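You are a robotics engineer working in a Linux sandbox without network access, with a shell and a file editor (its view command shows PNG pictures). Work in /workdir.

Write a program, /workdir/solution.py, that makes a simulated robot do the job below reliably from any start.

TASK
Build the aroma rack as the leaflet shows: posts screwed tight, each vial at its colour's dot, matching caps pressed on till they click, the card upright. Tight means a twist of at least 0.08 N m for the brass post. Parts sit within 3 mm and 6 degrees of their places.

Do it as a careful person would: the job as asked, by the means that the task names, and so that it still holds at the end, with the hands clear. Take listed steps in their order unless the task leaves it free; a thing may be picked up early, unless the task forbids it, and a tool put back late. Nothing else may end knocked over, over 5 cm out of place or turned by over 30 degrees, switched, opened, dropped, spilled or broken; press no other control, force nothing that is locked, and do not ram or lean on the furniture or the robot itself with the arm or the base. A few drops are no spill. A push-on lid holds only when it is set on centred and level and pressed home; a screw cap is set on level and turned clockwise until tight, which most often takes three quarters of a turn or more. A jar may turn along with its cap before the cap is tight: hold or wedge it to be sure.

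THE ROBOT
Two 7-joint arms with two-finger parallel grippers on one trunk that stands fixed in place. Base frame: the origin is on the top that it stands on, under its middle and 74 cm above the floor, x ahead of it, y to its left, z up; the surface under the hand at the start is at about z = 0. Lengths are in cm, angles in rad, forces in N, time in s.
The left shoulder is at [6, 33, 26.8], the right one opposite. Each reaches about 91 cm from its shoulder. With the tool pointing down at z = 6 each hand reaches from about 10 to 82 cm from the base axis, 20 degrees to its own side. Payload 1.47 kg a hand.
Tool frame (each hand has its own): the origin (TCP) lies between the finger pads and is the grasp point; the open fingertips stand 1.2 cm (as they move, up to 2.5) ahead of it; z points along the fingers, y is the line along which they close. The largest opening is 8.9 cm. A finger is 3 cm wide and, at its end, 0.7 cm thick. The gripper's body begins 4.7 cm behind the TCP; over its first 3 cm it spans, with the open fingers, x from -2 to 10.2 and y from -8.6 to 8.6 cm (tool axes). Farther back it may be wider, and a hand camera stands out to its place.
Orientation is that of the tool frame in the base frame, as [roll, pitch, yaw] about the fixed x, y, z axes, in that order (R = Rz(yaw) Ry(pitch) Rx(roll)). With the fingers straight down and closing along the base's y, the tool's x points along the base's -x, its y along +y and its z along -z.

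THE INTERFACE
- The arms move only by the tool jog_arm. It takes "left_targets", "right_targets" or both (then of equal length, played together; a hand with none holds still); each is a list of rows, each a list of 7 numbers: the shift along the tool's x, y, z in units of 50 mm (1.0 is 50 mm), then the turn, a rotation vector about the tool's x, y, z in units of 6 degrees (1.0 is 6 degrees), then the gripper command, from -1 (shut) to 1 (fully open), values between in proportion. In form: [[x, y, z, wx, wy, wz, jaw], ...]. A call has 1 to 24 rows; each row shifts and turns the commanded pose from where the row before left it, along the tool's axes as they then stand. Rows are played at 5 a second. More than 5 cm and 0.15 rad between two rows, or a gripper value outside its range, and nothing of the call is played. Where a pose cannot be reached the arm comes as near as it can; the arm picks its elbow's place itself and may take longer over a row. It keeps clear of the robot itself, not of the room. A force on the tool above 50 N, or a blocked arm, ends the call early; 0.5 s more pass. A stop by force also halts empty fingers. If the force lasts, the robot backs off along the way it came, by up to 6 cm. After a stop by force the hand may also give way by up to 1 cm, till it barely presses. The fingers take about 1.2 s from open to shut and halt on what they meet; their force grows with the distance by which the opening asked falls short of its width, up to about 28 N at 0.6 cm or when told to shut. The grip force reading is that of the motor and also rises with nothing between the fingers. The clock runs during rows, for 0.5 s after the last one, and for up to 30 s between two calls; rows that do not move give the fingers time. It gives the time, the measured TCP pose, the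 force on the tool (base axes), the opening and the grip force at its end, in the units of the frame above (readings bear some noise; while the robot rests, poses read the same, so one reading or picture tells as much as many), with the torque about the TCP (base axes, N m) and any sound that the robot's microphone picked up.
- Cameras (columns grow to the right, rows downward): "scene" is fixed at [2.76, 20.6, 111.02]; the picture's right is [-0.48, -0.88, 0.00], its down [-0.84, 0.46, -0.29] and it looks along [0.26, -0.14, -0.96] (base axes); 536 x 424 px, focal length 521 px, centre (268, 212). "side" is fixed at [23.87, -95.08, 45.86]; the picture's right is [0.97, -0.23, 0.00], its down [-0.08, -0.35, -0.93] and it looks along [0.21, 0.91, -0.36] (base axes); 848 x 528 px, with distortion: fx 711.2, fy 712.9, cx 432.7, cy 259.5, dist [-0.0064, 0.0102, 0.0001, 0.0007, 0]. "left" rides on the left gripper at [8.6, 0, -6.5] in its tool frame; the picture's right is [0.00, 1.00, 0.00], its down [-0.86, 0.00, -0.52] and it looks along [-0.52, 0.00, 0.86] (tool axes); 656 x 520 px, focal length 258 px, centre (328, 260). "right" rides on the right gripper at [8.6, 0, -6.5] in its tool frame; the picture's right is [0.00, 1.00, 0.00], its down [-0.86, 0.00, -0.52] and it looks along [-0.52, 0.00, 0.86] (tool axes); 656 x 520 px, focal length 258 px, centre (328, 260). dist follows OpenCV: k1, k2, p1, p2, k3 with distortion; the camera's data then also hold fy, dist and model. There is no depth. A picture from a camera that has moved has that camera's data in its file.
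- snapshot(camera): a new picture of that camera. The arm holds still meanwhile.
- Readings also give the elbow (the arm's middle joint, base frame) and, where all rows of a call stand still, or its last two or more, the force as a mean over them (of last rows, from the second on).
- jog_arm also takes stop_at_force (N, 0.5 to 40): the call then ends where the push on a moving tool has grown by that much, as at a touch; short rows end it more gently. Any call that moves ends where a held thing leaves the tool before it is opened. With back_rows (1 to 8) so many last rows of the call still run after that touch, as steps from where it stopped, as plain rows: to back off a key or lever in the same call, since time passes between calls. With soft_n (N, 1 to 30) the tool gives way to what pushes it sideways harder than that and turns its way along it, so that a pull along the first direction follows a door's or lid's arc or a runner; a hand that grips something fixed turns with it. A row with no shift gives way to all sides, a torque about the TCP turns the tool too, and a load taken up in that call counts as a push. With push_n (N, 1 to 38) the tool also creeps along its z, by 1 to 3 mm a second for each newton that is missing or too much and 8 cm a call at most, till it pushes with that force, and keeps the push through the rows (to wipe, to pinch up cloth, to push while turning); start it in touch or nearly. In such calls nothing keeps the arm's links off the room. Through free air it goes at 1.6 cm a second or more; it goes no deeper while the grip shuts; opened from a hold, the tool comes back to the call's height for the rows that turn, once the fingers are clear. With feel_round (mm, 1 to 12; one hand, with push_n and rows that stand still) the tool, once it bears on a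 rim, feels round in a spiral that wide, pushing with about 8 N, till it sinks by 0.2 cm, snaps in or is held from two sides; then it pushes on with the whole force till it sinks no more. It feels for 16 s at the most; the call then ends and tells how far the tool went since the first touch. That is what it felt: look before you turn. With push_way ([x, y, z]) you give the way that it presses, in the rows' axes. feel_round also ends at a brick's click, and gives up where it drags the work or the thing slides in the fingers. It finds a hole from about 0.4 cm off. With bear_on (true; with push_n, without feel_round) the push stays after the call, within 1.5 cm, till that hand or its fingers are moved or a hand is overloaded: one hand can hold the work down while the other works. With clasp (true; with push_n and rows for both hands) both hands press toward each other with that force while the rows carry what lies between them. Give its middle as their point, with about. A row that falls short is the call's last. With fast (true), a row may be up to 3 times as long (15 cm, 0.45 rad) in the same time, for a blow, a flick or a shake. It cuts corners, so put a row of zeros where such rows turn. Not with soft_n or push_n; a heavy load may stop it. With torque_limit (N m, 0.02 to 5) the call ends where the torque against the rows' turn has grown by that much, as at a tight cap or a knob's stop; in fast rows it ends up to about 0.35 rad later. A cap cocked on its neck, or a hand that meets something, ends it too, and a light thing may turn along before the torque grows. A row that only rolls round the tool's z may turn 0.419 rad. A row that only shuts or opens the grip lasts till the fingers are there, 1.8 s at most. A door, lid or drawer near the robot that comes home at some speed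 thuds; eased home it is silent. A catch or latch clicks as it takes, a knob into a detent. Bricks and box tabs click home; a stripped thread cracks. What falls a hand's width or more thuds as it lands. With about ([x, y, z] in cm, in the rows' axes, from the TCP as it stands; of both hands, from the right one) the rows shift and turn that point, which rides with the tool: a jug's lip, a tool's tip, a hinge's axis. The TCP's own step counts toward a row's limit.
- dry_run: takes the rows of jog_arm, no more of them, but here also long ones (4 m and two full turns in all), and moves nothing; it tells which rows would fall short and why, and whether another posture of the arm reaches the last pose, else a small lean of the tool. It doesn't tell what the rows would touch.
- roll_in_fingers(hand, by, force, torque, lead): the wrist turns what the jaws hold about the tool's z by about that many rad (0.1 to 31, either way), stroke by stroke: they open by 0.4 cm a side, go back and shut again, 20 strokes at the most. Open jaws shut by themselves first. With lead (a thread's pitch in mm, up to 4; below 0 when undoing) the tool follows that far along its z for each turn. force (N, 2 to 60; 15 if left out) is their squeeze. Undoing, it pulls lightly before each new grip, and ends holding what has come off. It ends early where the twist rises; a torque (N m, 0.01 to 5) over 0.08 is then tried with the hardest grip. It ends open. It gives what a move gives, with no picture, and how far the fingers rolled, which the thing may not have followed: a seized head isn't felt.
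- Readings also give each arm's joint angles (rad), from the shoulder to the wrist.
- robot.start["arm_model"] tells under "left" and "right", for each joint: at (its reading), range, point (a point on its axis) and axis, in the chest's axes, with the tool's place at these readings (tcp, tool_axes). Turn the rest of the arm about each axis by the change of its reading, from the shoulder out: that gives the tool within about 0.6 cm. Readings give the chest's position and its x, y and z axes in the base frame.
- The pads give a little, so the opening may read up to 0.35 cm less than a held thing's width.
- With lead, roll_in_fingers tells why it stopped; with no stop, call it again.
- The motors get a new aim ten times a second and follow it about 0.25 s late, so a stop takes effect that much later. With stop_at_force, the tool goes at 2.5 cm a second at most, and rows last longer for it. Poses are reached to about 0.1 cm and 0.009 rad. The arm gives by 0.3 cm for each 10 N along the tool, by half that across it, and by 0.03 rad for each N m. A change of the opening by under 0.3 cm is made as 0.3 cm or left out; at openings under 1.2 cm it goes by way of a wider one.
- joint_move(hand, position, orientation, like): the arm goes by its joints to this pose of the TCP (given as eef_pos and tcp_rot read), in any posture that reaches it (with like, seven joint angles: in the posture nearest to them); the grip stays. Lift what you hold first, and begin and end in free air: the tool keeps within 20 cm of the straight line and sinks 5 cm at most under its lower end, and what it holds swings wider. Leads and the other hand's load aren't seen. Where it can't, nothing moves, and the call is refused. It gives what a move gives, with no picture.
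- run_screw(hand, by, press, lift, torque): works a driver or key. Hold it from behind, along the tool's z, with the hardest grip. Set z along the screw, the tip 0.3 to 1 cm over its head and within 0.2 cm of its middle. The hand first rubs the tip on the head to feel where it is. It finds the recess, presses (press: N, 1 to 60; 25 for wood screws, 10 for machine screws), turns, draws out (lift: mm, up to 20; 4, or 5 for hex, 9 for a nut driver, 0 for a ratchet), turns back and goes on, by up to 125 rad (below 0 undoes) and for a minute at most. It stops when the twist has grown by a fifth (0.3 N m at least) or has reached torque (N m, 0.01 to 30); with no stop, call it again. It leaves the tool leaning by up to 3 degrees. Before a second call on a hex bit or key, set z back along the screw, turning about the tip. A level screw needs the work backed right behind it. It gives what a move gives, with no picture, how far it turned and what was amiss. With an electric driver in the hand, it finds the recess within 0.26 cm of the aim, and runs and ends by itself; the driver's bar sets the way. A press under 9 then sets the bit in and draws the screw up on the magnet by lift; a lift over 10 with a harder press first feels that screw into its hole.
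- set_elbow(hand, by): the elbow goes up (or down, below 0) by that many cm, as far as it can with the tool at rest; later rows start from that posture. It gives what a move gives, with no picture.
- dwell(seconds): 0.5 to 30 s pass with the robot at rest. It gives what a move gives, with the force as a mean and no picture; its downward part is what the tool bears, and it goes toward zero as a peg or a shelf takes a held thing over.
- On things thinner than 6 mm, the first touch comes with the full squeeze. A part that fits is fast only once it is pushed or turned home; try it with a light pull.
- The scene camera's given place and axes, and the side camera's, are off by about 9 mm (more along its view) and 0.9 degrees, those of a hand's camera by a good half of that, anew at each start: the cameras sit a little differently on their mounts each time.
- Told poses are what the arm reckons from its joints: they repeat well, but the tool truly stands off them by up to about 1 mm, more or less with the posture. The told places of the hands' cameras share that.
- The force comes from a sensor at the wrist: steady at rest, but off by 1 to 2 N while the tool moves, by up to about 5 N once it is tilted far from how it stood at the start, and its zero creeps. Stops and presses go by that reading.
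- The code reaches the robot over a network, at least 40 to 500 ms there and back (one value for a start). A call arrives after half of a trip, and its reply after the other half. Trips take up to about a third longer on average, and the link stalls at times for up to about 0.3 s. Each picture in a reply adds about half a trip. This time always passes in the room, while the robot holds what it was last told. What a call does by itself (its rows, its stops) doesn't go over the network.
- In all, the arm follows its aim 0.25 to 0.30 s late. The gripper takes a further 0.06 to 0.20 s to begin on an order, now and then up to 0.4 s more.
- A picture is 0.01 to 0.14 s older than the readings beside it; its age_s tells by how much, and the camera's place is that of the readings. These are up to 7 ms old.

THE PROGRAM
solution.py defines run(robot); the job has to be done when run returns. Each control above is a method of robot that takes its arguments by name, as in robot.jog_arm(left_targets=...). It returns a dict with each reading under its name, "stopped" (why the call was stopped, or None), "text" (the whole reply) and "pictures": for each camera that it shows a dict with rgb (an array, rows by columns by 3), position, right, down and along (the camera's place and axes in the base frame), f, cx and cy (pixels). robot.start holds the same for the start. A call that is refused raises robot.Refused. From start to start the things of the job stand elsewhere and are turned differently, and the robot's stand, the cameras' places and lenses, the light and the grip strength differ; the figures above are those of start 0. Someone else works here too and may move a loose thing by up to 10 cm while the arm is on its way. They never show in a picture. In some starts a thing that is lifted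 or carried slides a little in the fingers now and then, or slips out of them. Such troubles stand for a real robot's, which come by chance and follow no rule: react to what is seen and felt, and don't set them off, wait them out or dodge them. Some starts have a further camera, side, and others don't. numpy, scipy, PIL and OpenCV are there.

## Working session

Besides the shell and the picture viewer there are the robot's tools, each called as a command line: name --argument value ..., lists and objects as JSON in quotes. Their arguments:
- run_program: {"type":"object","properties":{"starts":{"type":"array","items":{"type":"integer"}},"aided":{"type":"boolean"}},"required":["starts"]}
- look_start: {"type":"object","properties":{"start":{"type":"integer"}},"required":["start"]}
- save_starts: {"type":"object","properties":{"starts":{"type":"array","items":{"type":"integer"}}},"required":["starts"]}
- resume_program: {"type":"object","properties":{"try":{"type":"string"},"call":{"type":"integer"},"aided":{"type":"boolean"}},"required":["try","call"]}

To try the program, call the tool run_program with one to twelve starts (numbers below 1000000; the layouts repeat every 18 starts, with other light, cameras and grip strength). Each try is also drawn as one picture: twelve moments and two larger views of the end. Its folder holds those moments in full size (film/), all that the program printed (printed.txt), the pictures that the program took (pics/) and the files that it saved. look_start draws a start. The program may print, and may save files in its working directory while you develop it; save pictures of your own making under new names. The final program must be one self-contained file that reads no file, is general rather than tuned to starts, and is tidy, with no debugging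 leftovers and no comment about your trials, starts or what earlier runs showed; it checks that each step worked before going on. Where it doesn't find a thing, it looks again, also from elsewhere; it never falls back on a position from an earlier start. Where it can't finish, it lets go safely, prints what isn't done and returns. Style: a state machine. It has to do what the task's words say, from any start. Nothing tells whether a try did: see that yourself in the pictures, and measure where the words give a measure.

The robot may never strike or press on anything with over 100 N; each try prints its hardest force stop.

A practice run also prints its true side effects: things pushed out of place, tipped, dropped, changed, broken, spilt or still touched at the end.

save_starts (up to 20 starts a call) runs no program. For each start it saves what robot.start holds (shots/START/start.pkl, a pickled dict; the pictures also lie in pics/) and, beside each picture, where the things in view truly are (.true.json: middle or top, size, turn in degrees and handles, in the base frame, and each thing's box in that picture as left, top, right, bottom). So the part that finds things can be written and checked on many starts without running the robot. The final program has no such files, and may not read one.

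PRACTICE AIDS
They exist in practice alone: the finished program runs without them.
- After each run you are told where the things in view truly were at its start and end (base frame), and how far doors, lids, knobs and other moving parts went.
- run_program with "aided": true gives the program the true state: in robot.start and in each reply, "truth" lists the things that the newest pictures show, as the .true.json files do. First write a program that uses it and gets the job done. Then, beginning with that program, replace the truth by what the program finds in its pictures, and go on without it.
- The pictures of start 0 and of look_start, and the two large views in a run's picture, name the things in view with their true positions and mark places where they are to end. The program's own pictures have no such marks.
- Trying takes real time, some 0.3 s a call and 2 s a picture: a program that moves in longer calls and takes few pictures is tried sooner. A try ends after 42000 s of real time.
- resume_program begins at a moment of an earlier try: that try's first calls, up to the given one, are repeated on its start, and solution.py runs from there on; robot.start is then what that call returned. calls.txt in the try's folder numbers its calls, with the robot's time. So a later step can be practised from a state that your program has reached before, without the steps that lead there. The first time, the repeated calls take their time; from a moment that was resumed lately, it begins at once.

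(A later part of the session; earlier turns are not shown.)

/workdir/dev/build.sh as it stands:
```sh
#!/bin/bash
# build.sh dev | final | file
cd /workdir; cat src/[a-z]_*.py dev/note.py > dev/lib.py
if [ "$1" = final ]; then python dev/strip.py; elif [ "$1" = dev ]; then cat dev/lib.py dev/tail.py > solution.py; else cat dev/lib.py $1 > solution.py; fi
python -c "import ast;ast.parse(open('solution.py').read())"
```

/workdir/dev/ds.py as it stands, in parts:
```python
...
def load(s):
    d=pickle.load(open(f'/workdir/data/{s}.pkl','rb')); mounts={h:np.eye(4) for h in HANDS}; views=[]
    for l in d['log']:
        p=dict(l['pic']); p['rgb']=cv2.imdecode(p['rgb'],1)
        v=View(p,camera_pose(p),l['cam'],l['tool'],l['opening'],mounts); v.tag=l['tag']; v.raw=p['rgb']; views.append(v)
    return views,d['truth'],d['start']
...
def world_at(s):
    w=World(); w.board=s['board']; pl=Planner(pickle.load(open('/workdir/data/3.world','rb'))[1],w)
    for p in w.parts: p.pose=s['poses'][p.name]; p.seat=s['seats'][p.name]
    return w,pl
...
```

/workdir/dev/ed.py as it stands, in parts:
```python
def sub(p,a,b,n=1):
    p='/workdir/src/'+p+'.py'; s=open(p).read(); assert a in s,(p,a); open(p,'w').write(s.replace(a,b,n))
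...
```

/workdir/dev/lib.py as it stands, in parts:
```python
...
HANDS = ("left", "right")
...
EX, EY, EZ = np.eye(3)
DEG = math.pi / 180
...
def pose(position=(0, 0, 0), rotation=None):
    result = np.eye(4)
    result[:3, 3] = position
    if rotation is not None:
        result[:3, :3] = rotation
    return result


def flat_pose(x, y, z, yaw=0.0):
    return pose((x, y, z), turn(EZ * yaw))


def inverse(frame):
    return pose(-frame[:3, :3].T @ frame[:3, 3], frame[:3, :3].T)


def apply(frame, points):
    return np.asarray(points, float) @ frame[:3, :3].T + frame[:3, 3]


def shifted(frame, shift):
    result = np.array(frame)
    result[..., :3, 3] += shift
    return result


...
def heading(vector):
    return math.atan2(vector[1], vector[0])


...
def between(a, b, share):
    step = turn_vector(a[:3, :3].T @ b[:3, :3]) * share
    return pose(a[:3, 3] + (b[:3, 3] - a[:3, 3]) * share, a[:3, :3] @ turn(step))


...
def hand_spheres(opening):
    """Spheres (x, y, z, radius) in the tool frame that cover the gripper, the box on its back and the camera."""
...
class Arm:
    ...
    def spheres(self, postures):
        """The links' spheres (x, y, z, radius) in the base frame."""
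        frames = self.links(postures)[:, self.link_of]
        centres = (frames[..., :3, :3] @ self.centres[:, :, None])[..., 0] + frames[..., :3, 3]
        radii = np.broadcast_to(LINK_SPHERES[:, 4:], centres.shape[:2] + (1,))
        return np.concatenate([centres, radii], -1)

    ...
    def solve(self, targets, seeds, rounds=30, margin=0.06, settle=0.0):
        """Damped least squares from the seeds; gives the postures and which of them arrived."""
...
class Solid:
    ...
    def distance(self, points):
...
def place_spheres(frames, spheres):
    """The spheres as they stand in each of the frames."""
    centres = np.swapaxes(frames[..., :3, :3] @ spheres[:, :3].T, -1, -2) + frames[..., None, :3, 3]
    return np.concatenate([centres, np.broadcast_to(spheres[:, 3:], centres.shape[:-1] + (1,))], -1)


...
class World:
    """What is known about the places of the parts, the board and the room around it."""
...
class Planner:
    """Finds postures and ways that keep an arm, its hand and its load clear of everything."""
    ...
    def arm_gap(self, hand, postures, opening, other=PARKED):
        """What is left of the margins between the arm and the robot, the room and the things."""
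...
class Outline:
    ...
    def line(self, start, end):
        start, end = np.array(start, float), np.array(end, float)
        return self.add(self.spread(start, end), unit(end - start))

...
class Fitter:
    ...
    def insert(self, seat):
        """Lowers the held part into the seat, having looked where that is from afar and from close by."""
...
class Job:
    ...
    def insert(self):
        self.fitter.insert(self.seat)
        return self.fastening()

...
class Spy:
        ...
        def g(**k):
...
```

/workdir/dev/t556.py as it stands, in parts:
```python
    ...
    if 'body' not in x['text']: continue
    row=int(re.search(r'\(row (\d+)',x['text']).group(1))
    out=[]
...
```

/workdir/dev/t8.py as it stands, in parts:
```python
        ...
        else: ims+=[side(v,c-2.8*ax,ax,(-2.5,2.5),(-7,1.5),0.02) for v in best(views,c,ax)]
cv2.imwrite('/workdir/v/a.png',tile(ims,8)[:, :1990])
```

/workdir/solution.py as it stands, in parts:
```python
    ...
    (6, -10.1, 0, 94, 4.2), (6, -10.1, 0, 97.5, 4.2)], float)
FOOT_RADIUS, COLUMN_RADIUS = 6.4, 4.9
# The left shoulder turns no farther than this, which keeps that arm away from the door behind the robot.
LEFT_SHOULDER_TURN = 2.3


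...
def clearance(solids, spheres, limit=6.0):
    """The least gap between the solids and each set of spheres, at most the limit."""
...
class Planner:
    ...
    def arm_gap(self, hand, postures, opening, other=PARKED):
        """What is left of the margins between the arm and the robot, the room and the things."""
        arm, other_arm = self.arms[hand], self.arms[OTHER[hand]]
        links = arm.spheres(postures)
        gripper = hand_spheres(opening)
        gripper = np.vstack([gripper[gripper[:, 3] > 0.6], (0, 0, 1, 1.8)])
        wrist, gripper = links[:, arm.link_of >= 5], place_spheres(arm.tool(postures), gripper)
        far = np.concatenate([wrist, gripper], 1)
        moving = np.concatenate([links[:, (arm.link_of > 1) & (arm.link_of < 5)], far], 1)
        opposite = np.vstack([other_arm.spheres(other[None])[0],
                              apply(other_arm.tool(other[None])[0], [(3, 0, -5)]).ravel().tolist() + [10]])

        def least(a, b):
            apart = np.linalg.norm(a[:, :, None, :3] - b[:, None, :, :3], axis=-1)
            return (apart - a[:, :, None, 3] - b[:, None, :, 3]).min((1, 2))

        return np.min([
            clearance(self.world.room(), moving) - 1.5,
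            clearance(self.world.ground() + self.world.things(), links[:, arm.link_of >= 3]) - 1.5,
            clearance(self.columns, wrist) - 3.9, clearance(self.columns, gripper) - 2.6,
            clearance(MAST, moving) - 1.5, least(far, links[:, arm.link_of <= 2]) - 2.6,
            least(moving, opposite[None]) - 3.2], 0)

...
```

```bash
cd /workdir && ls -la runs/076_start3; cat dev/note.py | head -60; tail -40 runs/076_start3/log* | cut -c1-250
```

```text
total 3128
drwxr-xr-x   4 agent agent    4096 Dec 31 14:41 .
drwxr-xr-x 255 agent agent   12288 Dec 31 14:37 ..
-rw-r--r--   1 agent agent    9928 Jan  1  1970 calls.txt
-rw-r--r--   1 agent agent 1634595 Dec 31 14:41 dry.pkl
drwxr-xr-x   2 agent agent    4096 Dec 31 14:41 film
-rw-r--r--   1 agent agent 1354052 Jan  1  1970 film.png
-rw-r--r--   1 agent agent    6158 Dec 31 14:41 log.txt
drwxr-xr-x   2 agent agent    4096 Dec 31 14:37 pics
-rw-r--r--   1 agent agent       0 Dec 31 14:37 printed.txt
-rw-r--r--   1 agent agent  161716 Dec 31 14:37 solution.py

import pickle, os, sys
np.set_printoptions(precision=2, suppress=True, linewidth=200)
TRUTH = {}
NAMES = dict(zip(COLOURS, ('cherry', 'lemon', 'mint', 'violet', 'pepper')))
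class Spy:
    def __init__(self, robot):
        self._r = robot; self.start = robot.start; self.Refused = robot.Refused; self.n = 0; self.t = 0; self.pics = 0
        TRUTH['spy'] = self
    def __getattr__(self, name):
        f = getattr(self._r, name)
        def g(**k):
            self.n += 1; self.pics += name == 'snapshot'
            try: r = f(**k)
            except self.Refused as e:
                if name == 'joint_move':
                    b = TRUTH['eyes'].body
                    note('REFUSED', k['hand'], 'from', b.posture(k['hand']), 'like', np.array(k['like']), 'at', np.array(k['position']), 'other', b.posture(OTHER[k['hand']]), b.opening(k['hand']))
                raise
            self.t = r.get('t', self.t)
            if r.get('truth'): TRUTH['now'] = r['truth']
            if name == 'snapshot' and 'eyes' in TRUTH:
                e = TRUTH['eyes']; h = k['camera']; p = dict(r['pictures'][h]); p['rgb'] = cv2.imencode('.png', np.asarray(p['rgb']))[1]
                with open('state.pkl', 'ab') as f_:
                    pickle.dump(dict(n=self.pics, hand=h, pic=p, mounts=dict(e.mounts), tfc=e.tool_from_camera[h], opening=e.body.opening(h), board=e.world.board,
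                        poses={q.name: q.pose for q in e.world.parts}, seats={q.name: q.seat for q in e.world.parts}, truth=r.get('truth'), load=e.body.load[h] and (e.body.load[h][0].name, e.body.load[h][1]),
                        q={x: e.body.posture(x) for x in HANDS}), f_)
            return r
        return g
def note(*a, part=None, frame=None):
    extra = ''
    if part is not None and 'now' in TRUTH:
        name = {'vial': NAMES.get(part.colour), 'cap': part.colour}.get(part.kind, part.kind)
        c = middle_of(part, frame)
        ts = [t for t in TRUTH['now'] if name in t['name']]
        if ts:
            t = min(ts, key=lambda t: length(c - t['centre'])); extra = f"| err {c - t['centre']} tilt {t['tilt']} est {tilt(frame)/DEG:.1f}"
            if a[0] == 'in hand':
                b = TRUTH['eyes'].body; h = [h for h in HANDS if b.load[h]][0]; extra += f" true in hand {apply(inverse(b.tool(h)), t['centre'])}"
    s = TRUTH.get('spy')
    if s is None: return
    with open('log.txt', 'a') as f_:
        print(' '.join(str(y) for y in [f'[{s.n} {s.t:.0f}s p{s.pics}]', *[f'{x:.2f}' if isinstance(x, (float, np.floating)) else x for x in a], extra]).replace('\n', ''), file=f_)

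def sound(body):
    known = ('left_', 'right_', 'chest', 't:')
    return ' | '.join(l for l in body.reading['text'].splitlines() if not l.startswith(known) and not l.startswith('stopped in row'))
[4 12s p0] right -45 0 right hand would fall short: row 16, 17, 18, 19, 20, 21, 22, 23 (row 16: the arm would meet the other arm; short by 0.3 cm and 0.0 rad; no clear posture reaches the last pose from here) 
[6 18s p0] right -45 60 right hand would fall short: row 15, 16, 17, 18, 19, 20, 21, 22, 23 (row 15: the arm would meet the robot's body; short by 0.7 cm and 0.0 rad; no clear posture reaches the last pose from here) 
[8 23s p0] right -45 120 right hand would fall short: row 16, 17, 18, 19, 20, 21, 22, 23 (row 16: the arm would meet the robot's body; short by 0.7 cm and 0.0 rad; no clear posture reaches the last pose from here) 
[10 28s p0] right -45 180 right hand would fall short: row 17, 18, 19, 20, 21, 22, 23 (row 17: the arm would meet the robot's body; short by 0.4 cm and 0.0 rad; no clear posture reaches the last pose from here) 
[12 33s p0] right -45 240 right hand would fall short: row 15, 16, 17, 18, 19, 20, 21, 22, 23 (row 15: the arm would meet the robot's body; short by 0.6 cm and 0.0 rad; no clear posture reaches the last pose from here) 
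[14 43s p0] right -45 300 right hand would fall short: row 18, 19, 20, 21, 22, 23 (row 18: the arm would meet the robot's body; short by 0.6 cm and 0.0 rad; no clear posture reaches the last pose from here) 
[16 48s p0] right -75 0 right hand would fall short: row 13, 14, 15, 16, 17, 18, 19, 20, 21, 22, 23 (row 13: the arm would meet the robot's body; short by 0.7 cm and 0.0 rad; no clear posture reaches the last pose from here) 
[18 53s p0] right -75 60 right hand would fall short: row 17, 18, 19, 20, 21, 22, 23 (row 17: the arm would meet the robot's body; short by 0.4 cm and 0.0 rad; no clear posture reaches the last pose from here) 
[20 58s p0] right -75 120 right hand would fall short: row 16, 17, 18, 19, 20, 21, 22, 23 (row 16: the arm would meet the robot's body; short by 0.6 cm and 0.0 rad; no clear posture reaches the last pose from here) 
[22 63s p0] right -75 180  hand would fall short: row 11, 12, 13, 14, 15, 16, 17, 18, 19, 20, 21, 22, 23 (row 11: the arm would meet the other arm; short by 0.6 cm and 0.0 rad; no clear posture reaches the last pose from here) 
[24 68s p0] right -75 240 right hand would fall short: row 18, 19, 20, 21, 22, 23 (row 18: the arm would meet the robot's body; short by 0.7 cm and 0.0 rad; no clear posture reaches the last pose from here) 
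[24 68s p0] no posture right -75 300 
[30 82s p0] left 45 0 left hand would fall short: row 16, 17, 18, 19, 20, 21, 22, 23 (row 16: the arm would meet the robot's body; short by 0.3 cm and 0.0 rad; no clear posture reaches the last pose from here) 
[32 88s p0] left 45 60 left hand would fall short: row 15, 16, 17, 18, 19, 20, 21, 22, 23 (row 15: the arm would meet the robot's body; short by 0.6 cm and 0.0 rad; no clear posture reaches the last pose from here) 
[34 98s p0] left 45 120 left hand would fall short: row 14, 15, 16, 17, 18, 19, 20, 21, 22, 23 (row 14: the arm would meet the robot's body; short by 0.6 cm and 0.0 rad; no clear posture reaches the last pose from here) 
[36 103s p0] left 45 180 left hand would fall short: row 15, 16, 17, 18, 19, 20, 21, 22, 23 (row 15: the arm would meet the robot's body; short by 0.6 cm and 0.0 rad; no clear posture reaches the last pose from here) 
[38 108s p0] left 45 240 left hand would fall short: row 15, 16, 17, 18, 19, 20, 21, 22, 23 (row 15: the arm would meet the other arm; short by 0.6 cm and 0.0 rad; no clear posture reaches the last pose from here) 
[40 113s p0] left 45 300 left hand would fall short: row 15, 16, 17, 18, 19, 20, 21, 22, 23 (row 15: the arm would meet the robot's body; short by 0.4 cm and 0.0 rad; no clear posture reaches the last pose from here) 
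[42 119s p0] left 75 0 , 4, 5, 6, 7, 8, 9, 10, 11, 12, 13, 14, 15, 16, 17, 18, 19, 20, 21, 22, 23 (row 1: the arm would meet the robot's body; short by 3.9 cm and 0.105 rad; no clear posture reaches the last pose from here) 
[42 119s p0] no posture left 75 60 
[44 128s p0] left 75 120 left hand would fall short: row 18, 19, 20, 21, 22, 23 (row 18: the arm would meet the robot's body; short by 0.5 cm and 0.0 rad; no clear posture reaches the last pose from here) 
[46 133s p0] left 75 180 row 4, 5, 6, 7, 8, 9, 10, 11, 12, 13, 14, 15, 16, 17, 18, 19, 20, 21, 22, 23 (row 4: the arm would meet the robot's body; short by 0.8 cm and 0.0 rad; no clear posture reaches the last pose from here) 
[48 138s p0] left 75 240 left hand would fall short: row 18, 19, 20, 21, 22, 23 (row 18: the arm would meet the robot's body; short by 0.6 cm and 0.0 rad; no clear posture reaches the last pose from here) 
[50 143s p0] left 75 300 left hand would fall short: row 17, 18, 19, 20, 21, 22, 23 (row 17: the arm would meet the robot's body; short by 0.6 cm and 0.0 rad; no clear posture reaches the last pose from here) 
[52 149s p0] left -20 0 left hand would fall short: row 17, 18, 19, 20, 21, 22, 23 (row 17: the arm would meet the robot's body; short by 0.6 cm and 0.0 rad; no clear posture reaches the last pose from here) 
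[54 154s p0] left -20 60 ould fall short: row 10, 11, 12, 13, 14, 15, 16, 17, 18, 19, 20, 21, 22, 23 (row 10: the arm would meet the robot's body; short by 0.5 cm and 0.0 rad; no clear posture reaches the last pose from here) 
[56 159s p0] left -20 120 t hand would fall short: row 12, 13, 14, 15, 16, 17, 18, 19, 20, 21, 22, 23 (row 12: the arm would meet the robot's body; short by 0.4 cm and 0.0 rad; no clear posture reaches the last pose from here) 
[58 164s p0] left -20 180  3, 4, 5, 6, 7, 8, 9, 10, 11, 12, 13, 14, 15, 16, 17, 18, 19, 20, 21, 22, 23 (row 2: the arm would meet the robot's body; short by 2.1 cm and 0.0 rad; no clear posture reaches the last pose from here) 
[60 173s p0] left -20 240 t hand would fall short: row 12, 13, 14, 15, 16, 17, 18, 19, 20, 21, 22, 23 (row 12: the arm would meet the robot's body; short by 0.8 cm and 0.0 rad; no clear posture reaches the last pose from here) 
[62 179s p0] left -20 300 left hand would fall short: row 15, 16, 17, 18, 19, 20, 21, 22, 23 (row 15: the arm would meet the robot's body; short by 0.6 cm and 0.0 rad; no clear posture reaches the last pose from here) 
```

```bash
cd /workdir/dev && cat > t557.py <<'E'
from ds import *
import re
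from scipy.optimize import least_squares
w=World(); pl=Planner(pickle.load(open('/workdir/data/3.world','rb'))[1],w); w.board=flat_pose(35.7,7.2,0,0)
d=pickle.load(open('/workdir/runs/076_start3/dry.pkl','rb'))
print(len(d), Counter((x['hand'],x['side'],(re.search(r'\(row \d+: ([^;]*)',x['text']) or [0,'ok'])[1][:40]) for x in d))
# does the jaw matter
same=[(re.search(r'\(row (\d+)',a['text']),re.search(r'\(row (\d+)',b['text'])) for a,b in zip(d,d[1:]) if b['jaw']>5]
print('jaw',Counter((int(b[1])-int(a[1])) for a,b in same if a and b))
rows=[]
for x in d:
    m=re.search(r'\(row (\d+): ([^;]*)',x['text'])
    if not m or x['jaw']>5 or 'meet' not in m[2]: continue
    row=int(m[1])
    if row<4: continue
    T=between(x['poses'][row-1],x['poses'][row],0.3)
    col=pl.columns[HANDS.index(x['side'])]
    arm=pl.arms[x['hand']]
    q=np.array([x['q'][x['hand']]])
    for P in [between(x['poses'][0],x['poses'][1],s) for s in (.25,.5,.75,1)]+x['poses'][2:row]+[T]:
        q,ok=arm.solve(P[None],q,10,0.02)
    L=arm.spheres(q)[0]; wr=L[arm.link_of>=5]
    def gp(H):
        S=place_spheres(T,H); g=col.distance(S[:,:3])-S[:,3]; return g.min()
    H=hand_spheres(2.0)
    rows.append(dict(hand=x['hand'],side=x['side'],why=m[2][19:],T=T,ok=ok[0],g2=gp(H),g9=gp(hand_spheres(8.9)),old=pl.arm_gap(x['hand'],q,2.0)[0],wr=(col.distance(wr[:,:3])-wr[:,3]).min(),q=q[0]))
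pickle.dump(rows,open('/workdir/data/guard.pkl','wb'))
for key in (('right','left'),('left','right'),('left','left')):
    R=[r for r in rows if (r['hand'],r['side'])==key]
    for f in ('g2','g9','old','wr'):
        print(key,len(R),f,np.percentile([r[f] for r in R],[0,5,25,50,75,95,100]))
for r in sorted(rows,key=lambda r:-r['old'])[:30]:
    c=pl.arms[r['side']].foot; tl=apply(inverse(r['T']),c+EZ*r['T'][2,3])
    print(r['hand'],r['side'],r['why'],r['ok'],'old %.2f g2 %.2f g9 %.2f wr %.1f'%(r['old'],r['g2'],r['g9'],r['wr']),'z %.1f'%r['T'][2,3],'col in tool',tl,'up',r['T'][2,:3])
E
python t557.py
```

```text
448 Counter({('right', 'left', "the arm would meet the robot's body"): 164, ('left', 'right', "the arm would meet the robot's body"): 162, ('left', 'left', "the arm would meet the robot's body"): 87, ('left', 'right', 'the arm would meet the other arm'): 12, ('right', 'left', 'the arm would meet the other arm'): 8, ('left', 'left', 'joint 2, 4 at its end (1 is at the shoul'): 7, ('right', 'left', 'the arm is stretched'): 2, ('right', 'left', 'joint 1, 2 at its end (1 is at the shoul'): 2, ('left', 'right', 'the arm is stretched'): 2, ('left', 'left', 'joint 4 at its end (1 is at the shoulder'): 2})
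jaw Counter({0: 56})
('right', 'left') 138 g2 [0.29 0.71 1.45 1.82 2.55 3.2  7.36]
('right', 'left') 138 g9 [-1.91 -0.34  0.53  1.18  1.85  3.76  5.56]
('right', 'left') 138 old [-4.85 -2.07 -1.36 -0.73  0.    0.87  1.22]
('right', 'left') 138 wr [ 2.96  4.52  7.    9.55 12.41 16.64 24.45]
('left', 'right') 138 g2 [0.05 0.6  1.45 2.01 2.77 3.25 6.25]
('left', 'right') 138 g9 [-0.93 -0.23  0.6   1.14  1.89  3.89  6.14]
('left', 'right') 138 old [-6.44 -2.57 -1.24 -0.62  0.39  1.    1.76]
('left', 'right') 138 wr [ 3.66  4.7   7.45 10.23 12.94 16.72 20.24]
('left', 'left') 71 g2 [0.85 1.27 2.4  2.92 3.31 4.38 6.  ]
('left', 'left') 71 g9 [-0.71 -0.39  0.79  1.72  2.85  4.11  6.  ]
('left', 'left') 71 old [-10.77  -6.39  -1.59   0.1    1.12   1.42   1.52]
('left', 'left') 71 wr [ 2.86  6.47  7.82 10.42 13.27 16.32 17.69]
left right the robot's body False old 1.76 g2 5.98 g9 4.24 wr 20.2 z 7.7 col in tool [ 2.48 10.59  8.58] up [ 0.86  0.18 -0.47]
left left the robot's body True old 1.52 g2 3.54 g9 1.61 wr 13.9 z 4.7 col in tool [-1.68 -9.36  6.2 ] up [ 0.56 -0.52 -0.64]
left left the robot's body True old 1.47 g2 3.30 g9 3.06 wr 12.7 z 4.1 col in tool [-7.67  5.13  6.61] up [-0.35  0.5  -0.79]
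left left the robot's body True old 1.46 g2 3.35 g9 1.90 wr 15.1 z 6.4 col in tool [ 4.16 -8.27  6.56] up [ 0.86  0.03 -0.51]
left right the robot's body True old 1.45 g2 3.23 g9 2.04 wr 12.8 z 7.1 col in tool [5.36 7.36 6.78] up [ 0.42  0.43 -0.8 ]
left right the robot's body True old 1.44 g2 3.25 g9 2.54 wr 14.4 z 5.8 col in tool [-7.1  -5.44  6.99] up [-0.05 -0.76 -0.64]
left left the robot's body True old 1.44 g2 3.60 g9 3.98 wr 15.8 z 6.2 col in tool [8.6  1.99 7.14] up [ 0.19  0.86 -0.47]
left right the robot's body True old 1.41 g2 3.41 g9 3.86 wr 13.9 z 5.3 col in tool [-8.03  3.33  7.29] up [-0.43  0.54 -0.72]
left left the robot's body True old 1.40 g2 3.24 g9 2.96 wr 14.4 z 8.7 col in tool [-7.07 -4.83  7.45] up [-0.27 -0.67 -0.69]
left left the robot's body True old 1.40 g2 3.61 g9 2.19 wr 11.3 z 7.9 col in tool [-7.91  7.21  3.77] up [-0.63 -0.33 -0.7 ]
left left the robot's body True old 1.38 g2 3.40 g9 2.04 wr 9.7 z 4.5 col in tool [-6.87  7.62  4.86] up [-0.28  0.32 -0.9 ]
left left the robot's body True old 1.37 g2 3.65 g9 2.01 wr 14.2 z 4.9 col in tool [-0.11  8.35  7.69] up [ 0.18  0.67 -0.72]
left left the robot's body True old 1.36 g2 3.21 g9 3.09 wr 14.5 z 6.6 col in tool [-6.7   4.79  7.81] up [-0.4   0.59 -0.7 ]
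left left the robot's body True old 1.36 g2 3.57 g9 2.08 wr 14.7 z 7.3 col in tool [ 0.48 -8.19  7.84] up [-0.28 -0.67 -0.69]
left left the robot's body True old 1.33 g2 3.93 g9 1.67 wr 9.1 z 3.1 col in tool [ -3.92 -10.19   4.61] up [-0.33 -0.28 -0.9 ]
left left the robot's body True old 1.30 g2 3.18 g9 2.28 wr 16.4 z 7.8 col in tool [-3.85 -6.28  8.63] up [ 0.16 -0.83 -0.53]
left right the robot's body True old 1.28 g2 3.15 g9 2.56 wr 16.1 z 4.3 col in tool [ 4.69 -5.46  8.77] up [ 0.2  -0.78 -0.59]
left left the robot's body True old 1.26 g2 3.22 g9 2.34 wr 16.2 z 5.5 col in tool [ 3.17 -6.2   8.97] up [ 0.12 -0.8  -0.59]
left left the robot's body True old 1.24 g2 3.31 g9 2.79 wr 17.3 z 7.1 col in tool [1.83 6.3  9.26] up [ 0.78  0.44 -0.45]
left right the robot's body True old 1.24 g2 3.17 g9 2.73 wr 17.2 z 5.4 col in tool [ 4.24 -4.94  9.3 ] up [-0.   -0.88 -0.47]
right left the robot's body True old 1.22 g2 3.19 g9 2.72 wr 17.4 z 6.8 col in tool [-3.64  5.16  9.43] up [ 0.06  0.89 -0.46]
left left the robot's body True old 1.22 g2 3.82 g9 1.52 wr 8.1 z 3.2 col in tool [ -6.43 -10.77   2.78] up [ 0.1  -0.31 -0.95]
left left the robot's body True old 1.20 g2 3.25 g9 3.80 wr 17.2 z 7.7 col in tool [ 5.18 -3.1   9.61] up [ 0.54 -0.67 -0.51]
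left left the robot's body True old 1.19 g2 3.23 g9 3.39 wr 17.7 z 7.6 col in tool [-2.91 -4.98  9.77] up [-0.8  -0.4  -0.44]
left left the robot's body True old 1.19 g2 3.37 g9 3.98 wr 10.0 z 7.7 col in tool [-9.84  2.2   4.01] up [-0.42 -0.39 -0.82]
right left the robot's body True old 1.06 g2 2.97 g9 3.26 wr 11.4 z 8.8 col in tool [-8.51  4.09  5.35] up [-0.57 -0.11 -0.82]
left right the robot's body True old 1.05 g2 2.98 g9 3.32 wr 10.6 z 5.3 col in tool [-8.5  -4.01  5.42] up [-0.5  -0.1  -0.86]
left left the robot's body True old 1.04 g2 2.85 g9 2.48 wr 11.6 z 4.3 col in tool [-7.54  5.67  5.35] up [-0.62 -0.1  -0.78]
right left the robot's body True old 1.03 g2 3.25 g9 4.10 wr 11.3 z 3.8 col in tool [-9.01 -2.05  5.69] up [-0.43 -0.38 -0.82]
left left the robot's body True old 1.02 g2 3.03 g9 1.00 wr 12.5 z 8.2 col in tool [-1.88  9.    5.77] up [ 0.42  0.55 -0.72]
```

```bash
cd /workdir/dev && cat > t558.py <<'E'
from ds import *
import matplotlib; matplotlib.use('Agg'); import matplotlib.pyplot as plt
w=World(); pl=Planner(pickle.load(open('/workdir/data/3.world','rb'))[1],w)
rows=[r for r in pickle.load(open('/workdir/data/guard.pkl','rb')) if r['ok'] and r['wr']>6]
H=hand_spheres(2.0)
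fig,ax=plt.subplots(2,3,figsize=(18,11))
X=[]
for r in rows:
    col=pl.columns[HANDS.index(r['side'])]; c=pl.arms[r['side']].foot
    S=place_spheres(r['T'],H); g=col.distance(S[:,:3])-S[:,3]; i=g.argmin()
    b=heading(S[i,:3]-c)/DEG
    X.append((b*(1 if r['side']=='left' else -1),S[i,2],g[i],H[i,0],H[i,1],H[i,2],r['side']==r['hand'],r['side']=='left','other' in r['why']))
X=np.array(X,float)
f=X[:,5]>-1.5; cam=X[:,3]>4; k=~f&~cam
for j,(m,n) in enumerate(((f,'finger'),(k,'knuckle'),(cam,'cam'))):
    s=ax[0,j].scatter(X[m,0],X[m,2],c=X[m,1],cmap='jet'); plt.colorbar(s); ax[0,j].set_title(n+' gap vs bearing, colour z'); ax[0,j].grid()
    s=ax[1,j].scatter(X[m,1],X[m,2],c=X[m,0],cmap='jet'); plt.colorbar(s); ax[1,j].set_title(n+' gap vs z, colour bearing'); ax[1,j].grid()
plt.tight_layout(); plt.savefig('/workdir/v/a.png',dpi=70)
E
python t558.py
```

```text
Traceback (most recent call last):
  File "/workdir/dev/t558.py", line 2, in <module>
    import matplotlib; matplotlib.use('Agg'); import matplotlib.pyplot as plt
    ^^^^^^^^^^^^^^^^^
ModuleNotFoundError: No module named 'matplotlib'
```

View /workdir/v/a.png

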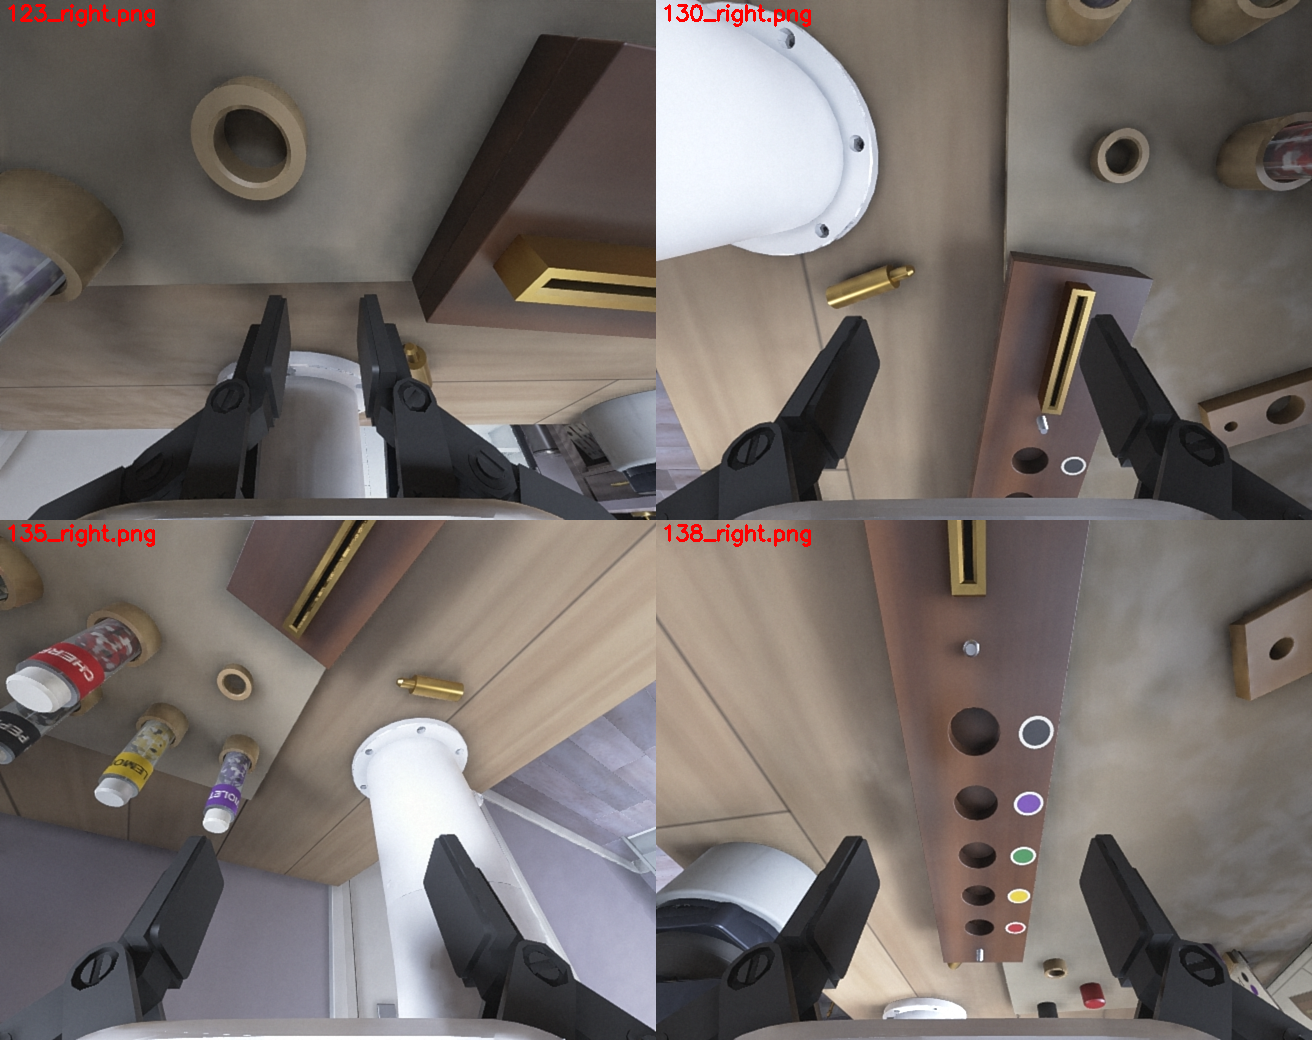

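```bash
cd /workdir/dev && cat > t558.py <<'E'
from ds import *
w=World(); pl=Planner(pickle.load(open('/workdir/data/3.world','rb'))[1],w)
rows=[r for r in pickle.load(open('/workdir/data/guard.pkl','rb')) if r['ok'] and r['wr']>6]
H=hand_spheres(2.0)
X=[]
for r in rows:
    col=pl.columns[HANDS.index(r['side'])]; c=pl.arms[r['side']].foot
    S=place_spheres(r['T'],H); g=col.distance(S[:,:3])-S[:,3]; i=g.argmin()
    b=heading(S[i,:3]-c)/DEG
    X.append((b*(1 if r['side']=='left' else -1),S[i,2],g[i],H[i,0],H[i,1],H[i,2],r['side']==r['hand'],r['side']=='left','other' in r['why']))
X=np.array(X,float)
f=X[:,5]>-1.5; cam=X[:,3]>4; k=~f&~cam
def sc(x,y,c,xr,yr,cr,title):
    im=np.full((380,480,3),255,np.uint8)
    P=lambda a,b:(int(30+(a-xr[0])/(xr[1]-xr[0])*440),int(360-(b-yr[0])/(yr[1]-yr[0])*340))
    for b in range(yr[0],yr[1]+1): cv2.line(im,P(xr[0],b),P(xr[1],b),(220,220,220)); cv2.putText(im,str(b),(5,P(0,b)[1]),0,.4,(0,0,0))
    for a in np.linspace(*xr,7): cv2.line(im,P(a,yr[0]),P(a,yr[1]),(220,220,220)); cv2.putText(im,'%d'%a,(P(a,0)[0]-10,375),0,.4,(0,0,0))
    cols=cv2.applyColorMap(np.clip((c-cr[0])/(cr[1]-cr[0])*255,0,255).astype(np.uint8)[:,None],cv2.COLORMAP_JET)[:,0]
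    for a,b,cc in zip(x,y,cols): cv2.circle(im,P(a,b),3,cc.tolist(),-1)
    cv2.putText(im,title,(40,14),0,.5,(0,0,0)); return im
top=[sc(X[m,0],X[m,2],X[m,1],(-120,0),(0,5),(0,18),n+': gap vs bearing, colour z') for m,n in ((f,'finger'),(k,'knuckle'),(cam,'cam'))]
bot=[sc(X[m,1],X[m,2],X[m,0],(0,18),(0,5),(-100,0),n+': gap vs z, colour bearing') for m,n in ((f,'finger'),(k,'knuckle'),(cam,'cam'))]
cv2.imwrite('/workdir/v/a.png',np.vstack([np.hstack(top),np.hstack(bot)]))
E
python t558.py
```

```text
(no output)
```

View /workdir/v/a.png

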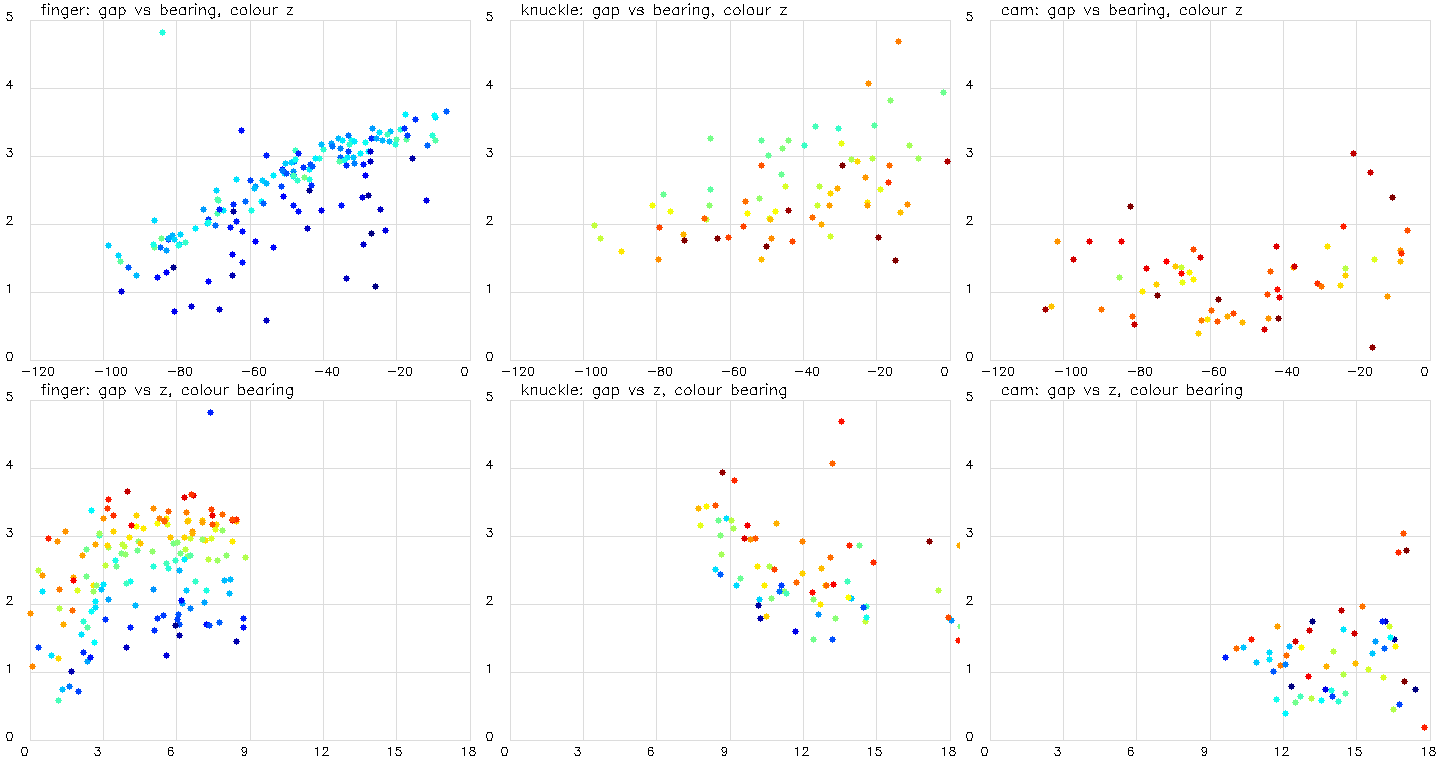

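```bash
cd /workdir/dev && cat > t559.py <<'E'
from ds import *
from scipy.optimize import least_squares
w=World(); pl=Planner(pickle.load(open('/workdir/data/3.world','rb'))[1],w)
rows=[r for r in pickle.load(open('/workdir/data/guard.pkl','rb')) if r['ok'] and r['wr']>6 and 'body' in r['why']]
H=hand_spheres(2.0); iscam=H[:,0]>4
S=np.array([place_spheres(shifted(r['T'],-pl.arms[r['side']].foot),H) for r in rows])
def seg(P,a,b):
    t=np.clip(((P-a)@(b-a))/((b-a)@(b-a)+1e-9),0,1); return np.linalg.norm(P-a-t[...,None]*(b-a),axis=-1)
def model(p,S):
    P=S[...,:3]; r=S[...,3]+p[7]*iscam
    g1=seg(P,np.array([p[0],0,p[1]]),np.array([p[0]-5,0,p[2]]))-p[3]-r
    g2=seg(P,np.array([p[4],0,p[5]]),np.array([p[4],0,30]))-p[6]-r
    return g1.min(-1),g2.min(-1)
f=lambda p:np.minimum(*model(p,S))
res=least_squares(f,[1.5,5.5,5.5,7,0,12,6.5,-1],loss='soft_l1',f_scale=0.2); p=res.x; print(p)
e=f(p); print(np.percentile(e,[0,5,25,50,75,95,100]))
g1,g2=model(p,S); print((g1<g2).sum(),(g2<g1).sum())
for i in np.argsort(-e)[:12]:
    r=rows[i]; g=np.hypot(S[i,:,0],S[i,:,1])-S[i,:,3]; j=g.argmin(); print(r['hand'],r['side'],'%.2f %.2f %.2f'%(e[i],g1[i],g2[i]),H[j],S[i,j],'wr %.1f'%r['wr'],r['T'][:3,3])
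T=pose((13.5,25.17,5.53),Rotation.from_euler('xyz',[2.969,-0.806,-2.668]).as_matrix())
print('555',model(p,place_spheres(shifted(T,-pl.arms['left'].foot),hand_spheres(2.2))[None]))
E
python t559.py
```

```text
[ 1.83  6.02 11.19  6.81  0.79  5.15  6.37 -0.95]
[-0.77 -0.42 -0.18  0.    0.18  0.62  5.13]
219 56
right left 5.13 5.13 5.68 [1.45 1.6  2.44 0.05] [  3.7  -11.74   7.63   0.05] wr 18.3 [10.71 18.39  8.79]
left left 4.20 4.32 4.20 [ 8.8  0.6 -6.9  1.9] [10.22 -6.59 11.69  1.9 ] wr 12.3 [20.28 28.92  1.56]
left right 3.55 3.55 3.95 [ 1.45 -1.6   2.44  0.05] [3.71 9.95 8.47 0.05] wr 18.0 [ 10.44 -19.88   8.67]
left right 2.86 2.86 3.30 [-1.45 -1.6   2.44  0.05] [1.03 9.72 7.39 0.05] wr 17.5 [  8.41 -20.38   7.91]
left left 2.07 2.07 2.46 [-4.1 -0.8 -9.   1.8] [11.05 -2.77 13.57  1.8 ] wr 6.6 [19.29 31.7   4.01]
right left 1.55 1.55 2.00 [-1.45 -1.6   2.44  0.05] [ 3.86 -7.38  2.53  0.05] wr 13.6 [11.2  22.91  3.75]
left right 1.18 1.18 1.50 [ 0.   -4.9  -4.71  1.1 ] [3.86 8.42 8.84 1.1 ] wr 8.0 [ 14.15 -23.07   3.8 ]
left right 0.85 0.85 1.41 [ 1.45 -1.6   2.44  0.05] [4.85 6.05 2.31 0.05] wr 13.5 [ 12.49 -24.31   3.29]
left left 0.76 0.76 1.60 [ 0.   -4.9  -4.71  1.1 ] [ 9.44 -2.73  9.18  1.1 ] wr 8.1 [17.88 28.1   3.22]
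left right 0.73 0.73 1.47 [ 1.45 -1.6   2.44  0.05] [4.5  6.56 2.83 0.05] wr 11.6 [ 13.1  -24.79   3.89]
left right 0.68 0.68 1.30 [ 0.   -4.9  -4.71  1.1 ] [5.76 7.22 8.54 1.1 ] wr 8.1 [ 10.8  -21.08   3.72]
left right 0.65 0.65 1.21 [ 0.   -4.9  -4.71  1.1 ] [6.64 6.4  9.07 1.1 ] wr 9.6 [ 15.96 -25.7    3.21]
555 (array([0.23]), array([1.21]))
```

```bash
cd /workdir && ls data | head -100 | tr '\n' ' '; echo; grep -l "\.world'" dev/t*.py | tr '\n' ' '; echo; cat dev/slides.py | head -60; cat dev/ed.py; nproc
```

```text
0.cal 0.pkl 0.world 1.cal 1.pkl 1.world 10.cal 10.pkl 10.world 108.cal 108.pkl 11.cal 11.pkl 11.world 115.cal 115.pkl 12.cal 12.pkl 12.world 13.cal 13.pkl 13.world 14.cal 14.pkl 14.world 15.cal 15.pkl 15.world 16.cal 16.pkl 16.world 17.cal 17.pkl 17.world 2.cal 2.pkl 2.world 3.cal 3.pkl 3.world 4.cal 4.pkl 4.world 5.cal 5.pkl 5.world 6.cal 6.pkl 6.world 7.cal 7.pkl 7.world 8.cal 8.pkl 8.world 9.cal 9.pkl 9.world colours.pkl final_045.py final_047.py final_053.py final_060.py final_067.py final_069.py final_072.py guard.pkl src_030 src_044 src_047 src_060 src_067 src_069 src_072 
dev/t15.py dev/t28.py dev/t29.py dev/t528.py dev/t555.py dev/t556.py dev/t557.py dev/t558.py dev/t559.py 
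import re,glob,sys,numpy as np
for d in sorted(glob.glob('/workdir/runs/'+sys.argv[1]+'*')):
    prev=None; part=''
    L=''
    for fn in ('printed.txt','log.txt'):
        try: L+=open(d+'/'+fn,errors='ignore').read()
        except: pass
    n=0
    for l in L.splitlines():
        if ' PLAN ' in l: part=l.split('PLAN')[1][:14]
        if '] grip ' in l: prev=None
        if ' in hand ' in l and 'true in hand' in l:
            v=[np.array(x.split(),float) for x in re.findall(r'\[([-0-9. e+]*)\]',l)]
            sc=float(l.split('in hand')[1].split()[0]); tr=v[-1]; n+=1
            if (prev is not None and np.abs(tr-prev[0]).max()>0.3) or np.abs(v[0]).max()>0.2 or np.abs(v[1]).max()>1.5:
                print(d[-3:],l.split(']')[0][1:],part,'sc',prev and prev[1],sc,'est',v[0],v[1],'true',None if prev is None else (tr-prev[0]).round(2),'err',v[2],re.search(r'tilt.*est \S+',l).group(0))
            prev=tr,sc
def sub(p,a,b,n=1):
    p='/workdir/src/'+p+'.py'; s=open(p).read(); assert a in s,(p,a); open(p,'w').write(s.replace(a,b,n))
def cut(p,a,z,b):
    """replace from a up to (not including) z"""
    p='/workdir/src/'+p+'.py'; s=open(p).read(); i=s.index(a); j=s.index(z,i+1) if z else len(s); open(p,'w').write(s[:i]+b+s[j:])
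2
```

```bash
cd /workdir && cat dev/t29.py; cat dev/t15.py | head -30; grep -n "def is_fallen" -A8 src/*.py; grep -n "columns" src/*.py; python - <<'E'
import pickle,sys
sys.path.insert(0,'dev')
x=pickle.load(open('data/3.world','rb')); print(type(x),[type(i) for i in x]); print(x[0].keys() if hasattr(x[0],'keys') else vars(x[0]).keys())
E
```

```text
from ds import *
# collect colour samples of parts whose pose is borne out by the truth
NM=dict(zip(COLOURS,('cherry','lemon','mint','violet','pepper')))
out=[]
start=pickle.load(open('/workdir/data/3.world','rb'))[1]
for d in sorted(glob.glob('/workdir/runs/021*')):
    S=states(d.split('/')[-1])
    for n,s in S.items():
        if s['board'] is None or not s['truth'] or n%2: continue
        w,pl=world_at(s); v=None
        for p in w.vials+w.caps+w.posts:
            if p.pose is None or (s['load'] and s['load'][0]==p.name): continue
            name={'vial':NM.get(p.colour),'cap':f'{p.colour} vial cap','post':'post'}[p.kind]; c=middle_of(p)
            ts=[t for t in s['truth'] if name in t['name'] and length(c-t['centre'])<0.35]
            if not ts or length(camera_pose(s['pic'])[:3,3]-c)>28: continue
            v=v or view_of(s); hid=w.things([p]); o=OUTLINES[p.kind]
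            if len(o.seen(p.pose,v,hid)[0])/len(o.points)<0.3: continue
            fr=fit(o,p.pose,[v],doubt_of(0.2,0.005,0.003,1e-3),CLOSE,hiders=hid)
            radius, low, high = PAINTED[p.kind]
            outward = np.array([level(angle) for angle in np.arange(16) * math.pi / 8]); shares = np.array([0.2, 0.4, 0.6, 0.8])
            points = (radius * outward + np.multiply.outer(low + shares * (high - low), EZ)[:, None]).reshape(-1, 3); normals = np.tile(outward, (4, 1))
            if p.kind != "vial":
                points = np.vstack([points, 0.7 * radius * outward + high * EZ, 0.7 * radius * outward]); normals = np.vstack([normals, np.tile(EZ, (16, 1)), np.tile(-EZ, (16, 1))])
            points, normals = apply(fr, points), normals @ fr[:3, :3].T
            shown = v.shows(points, hid) & ((unit(v.frame[:3, 3] - points) * normals).sum(1) > 0.25)
            if shown.sum()<4: continue
            rgb=v.read(v.rgb,v.project(points[shown])[None])[0]
            out.append(dict(run=d[-3:],n=n,kind=p.kind,colour=p.colour,edge=support(o,fr,[v],hid)[0],share=colour_share(p,fr,[v],hid),rgb=rgb,bg=v.rgb[::16,::16][v.clear[::2,::2]>0]))
pickle.dump(out,open('/workdir/data/colours.pkl','wb'))
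for kind in ('post','vial','cap'):
    for c in COLOURS if kind!='post' else [None]:
        a=[x for x in out if x['kind']==kind and x['colour']==c]
        print(kind,c,len(a),'share pct',np.percentile([x['share'] for x in a],[1,5,10,25,50]),'edge',np.percentile([x['edge'] for x in a],[1,5,10,25,50]))
from ds import *
# offline: detect, store world, then plan all carries
import os
def world_of(s):
    fn=f'/workdir/data/{s}.world'
    if os.path.exists(fn): 
        d,start=pickle.load(open(fn,'rb')); w=World(); w.board=d['board']
        for p in w.parts: p.pose=d[p.name]
        return w,Planner(start,w)
    allv,truth,w,start=loadcal(s); views=[v for v in allv if v.tag=='survey']; Planner(start,w)
    w.board=find_board(views); top=TopView()
    w.rail.pose=find_rail(views,w,top); w.card.pose=find_card(views,w,top)
    for parts in (w.vials,w.caps,w.posts):
        fr=find_standing(parts,views,w,top)
        if parts is w.posts: fr+=find_lying(parts,views,w,top)
        for p,(sc,f) in allot(parts,fr,views,w).items():
            if sc>0.3: p.pose=f
    if s==6: w.caps[4].pose=flat_pose(-5,-32.4,0)
    d={p.name:p.pose for p in w.parts}; d['board']=w.board
    pickle.dump((d,start),open(fn,'wb')); return world_of(s)
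if __name__=='__main__':
    for s in map(int,sys.argv[1:]): world_of(s)
src/g_find.py:104:def is_fallen(part):
src/g_find.py-105-    return part.kind in PAINTED and abs(part.pose[2, 2]) < 0.97
src/g_find.py-106-
src/g_find.py-107-
src/g_find.py-108-def nearest_views(views, point, count, hiders=()):
src/g_find.py-109-    views = [view for view in views if view.shows(point[None], hiders, 12)[0]]
src/g_find.py-110-    return sorted(views, key=lambda view: length(view.frame[:3, 3] - point))[:count]
src/g_find.py-111-
src/g_find.py-112-
src/d_plan.py:42:        self.world, self.columns = world, []
src/d_plan.py:46:            self.columns.append(cylinder(COLUMN_RADIUS, 20, x, y))
src/d_plan.py:47:        world.frame += self.columns
src/d_plan.py:79:            clearance(self.columns, wrist) - 3.9, clearance(self.columns, gripper) - 2.6,
src/g_find.py:199:    rows, columns = linear_sum_assignment(-table)
src/g_find.py:200:    return [COLOURS[index] for index in columns] if np.sort(table[rows, columns])[1] > 0.4 else None
<class 'tuple'> [<class 'dict'>, <class 'dict'>]
dict_keys(['base', 'post 1', 'post 2', 'rail', 'red vial', 'yellow vial', 'green vial', 'purple vial', 'black vial', 'red cap', 'yellow cap', 'green cap', 'purple cap', 'black cap', 'card', 'board'])
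```

```bash
cd /workdir/dev && python - <<'E'
from ed import *
sub('b_arm','''FOOT_RADIUS, COLUMN_RADIUS = 6.4, 4.9
''','''FOOT_RADIUS, COLUMN_RADIUS = 6.4, 4.9
# The ball (x, y, z, radius) around each arm's foot that the robot keeps its hands out of.
FOOT_GUARD = np.array([1.8, 0, 6, 7.0])
''')
sub('d_plan','''        world.frame += self.columns
''','''        world.frame += self.columns
        self.guards = np.array([FOOT_GUARD + (*arm.foot, 0) for arm in self.arms.values()])
''')
sub('d_plan','''        gripper = np.vstack([gripper[gripper[:, 3] > 0.6], (0, 0, 1, 1.8)])
''','''        gripper = gripper[(gripper[:, 3] > 0.6) | (gripper[:, 3] < 0.2)]
''')
sub('d_plan','''clearance(self.columns, wrist) - 3.9, clearance(self.columns, gripper) - 2.6,
''','''clearance(self.columns, wrist) - 3.9, clearance(self.columns, gripper) - 2.3,
            least(gripper, self.guards[None]),
''')
E
cd .. && dev/build.sh dev && cp data/final_072.py solution.py && cd dev && cat > t560.py <<'E'
from ds import *
w=World(); pl=Planner(pickle.load(open('/workdir/data/3.world','rb'))[1],w); w.board=flat_pose(35.7,7.2,0,0)
rows=[r for r in pickle.load(open('/workdir/data/guard.pkl','rb')) if r['ok']]
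for key in (('right','left'),('left','right'),('left','left')):
    R=[r for r in rows if (r['hand'],r['side'])==key]
    new=np.array([pl.arm_gap(r['hand'],r['q'][None],2.0)[0] for r in R]); old=np.array([r['old'] for r in R])
    print(key,len(R),'old',np.percentile(old,[5,25,50,75,95,100]),(old>0).mean().round(2),(old>0.55).mean().round(2),'new',np.percentile(new,[5,25,50,75,95,100]),(new>0).mean().round(2),(new>.55).mean().round(2))
print(len(hand_spheres(2)), (hand_spheres(2)[:,3]>0.6).sum(), (hand_spheres(2)[:,3]<0.2).sum())
E
python t560.py
```

```text
('right', 'left') 137 old [-2.08 -1.33 -0.73  0.    0.88  1.22] 0.26 0.14 new [-2.02 -1.12 -0.61 -0.25  0.07  0.26] 0.07 0.0
('left', 'right') 135 old [-2.57 -1.24 -0.6   0.38  0.99  1.45] 0.34 0.19 new [-2.57 -1.13 -0.5  -0.19  0.16  0.56] 0.11 0.01
('left', 'left') 66 old [-5.84 -1.52  0.33  1.19  1.43  1.52] 0.61 0.44 new [-5.84 -1.47 -0.41 -0.08  0.26  0.61] 0.18 0.02
90 44 16
```

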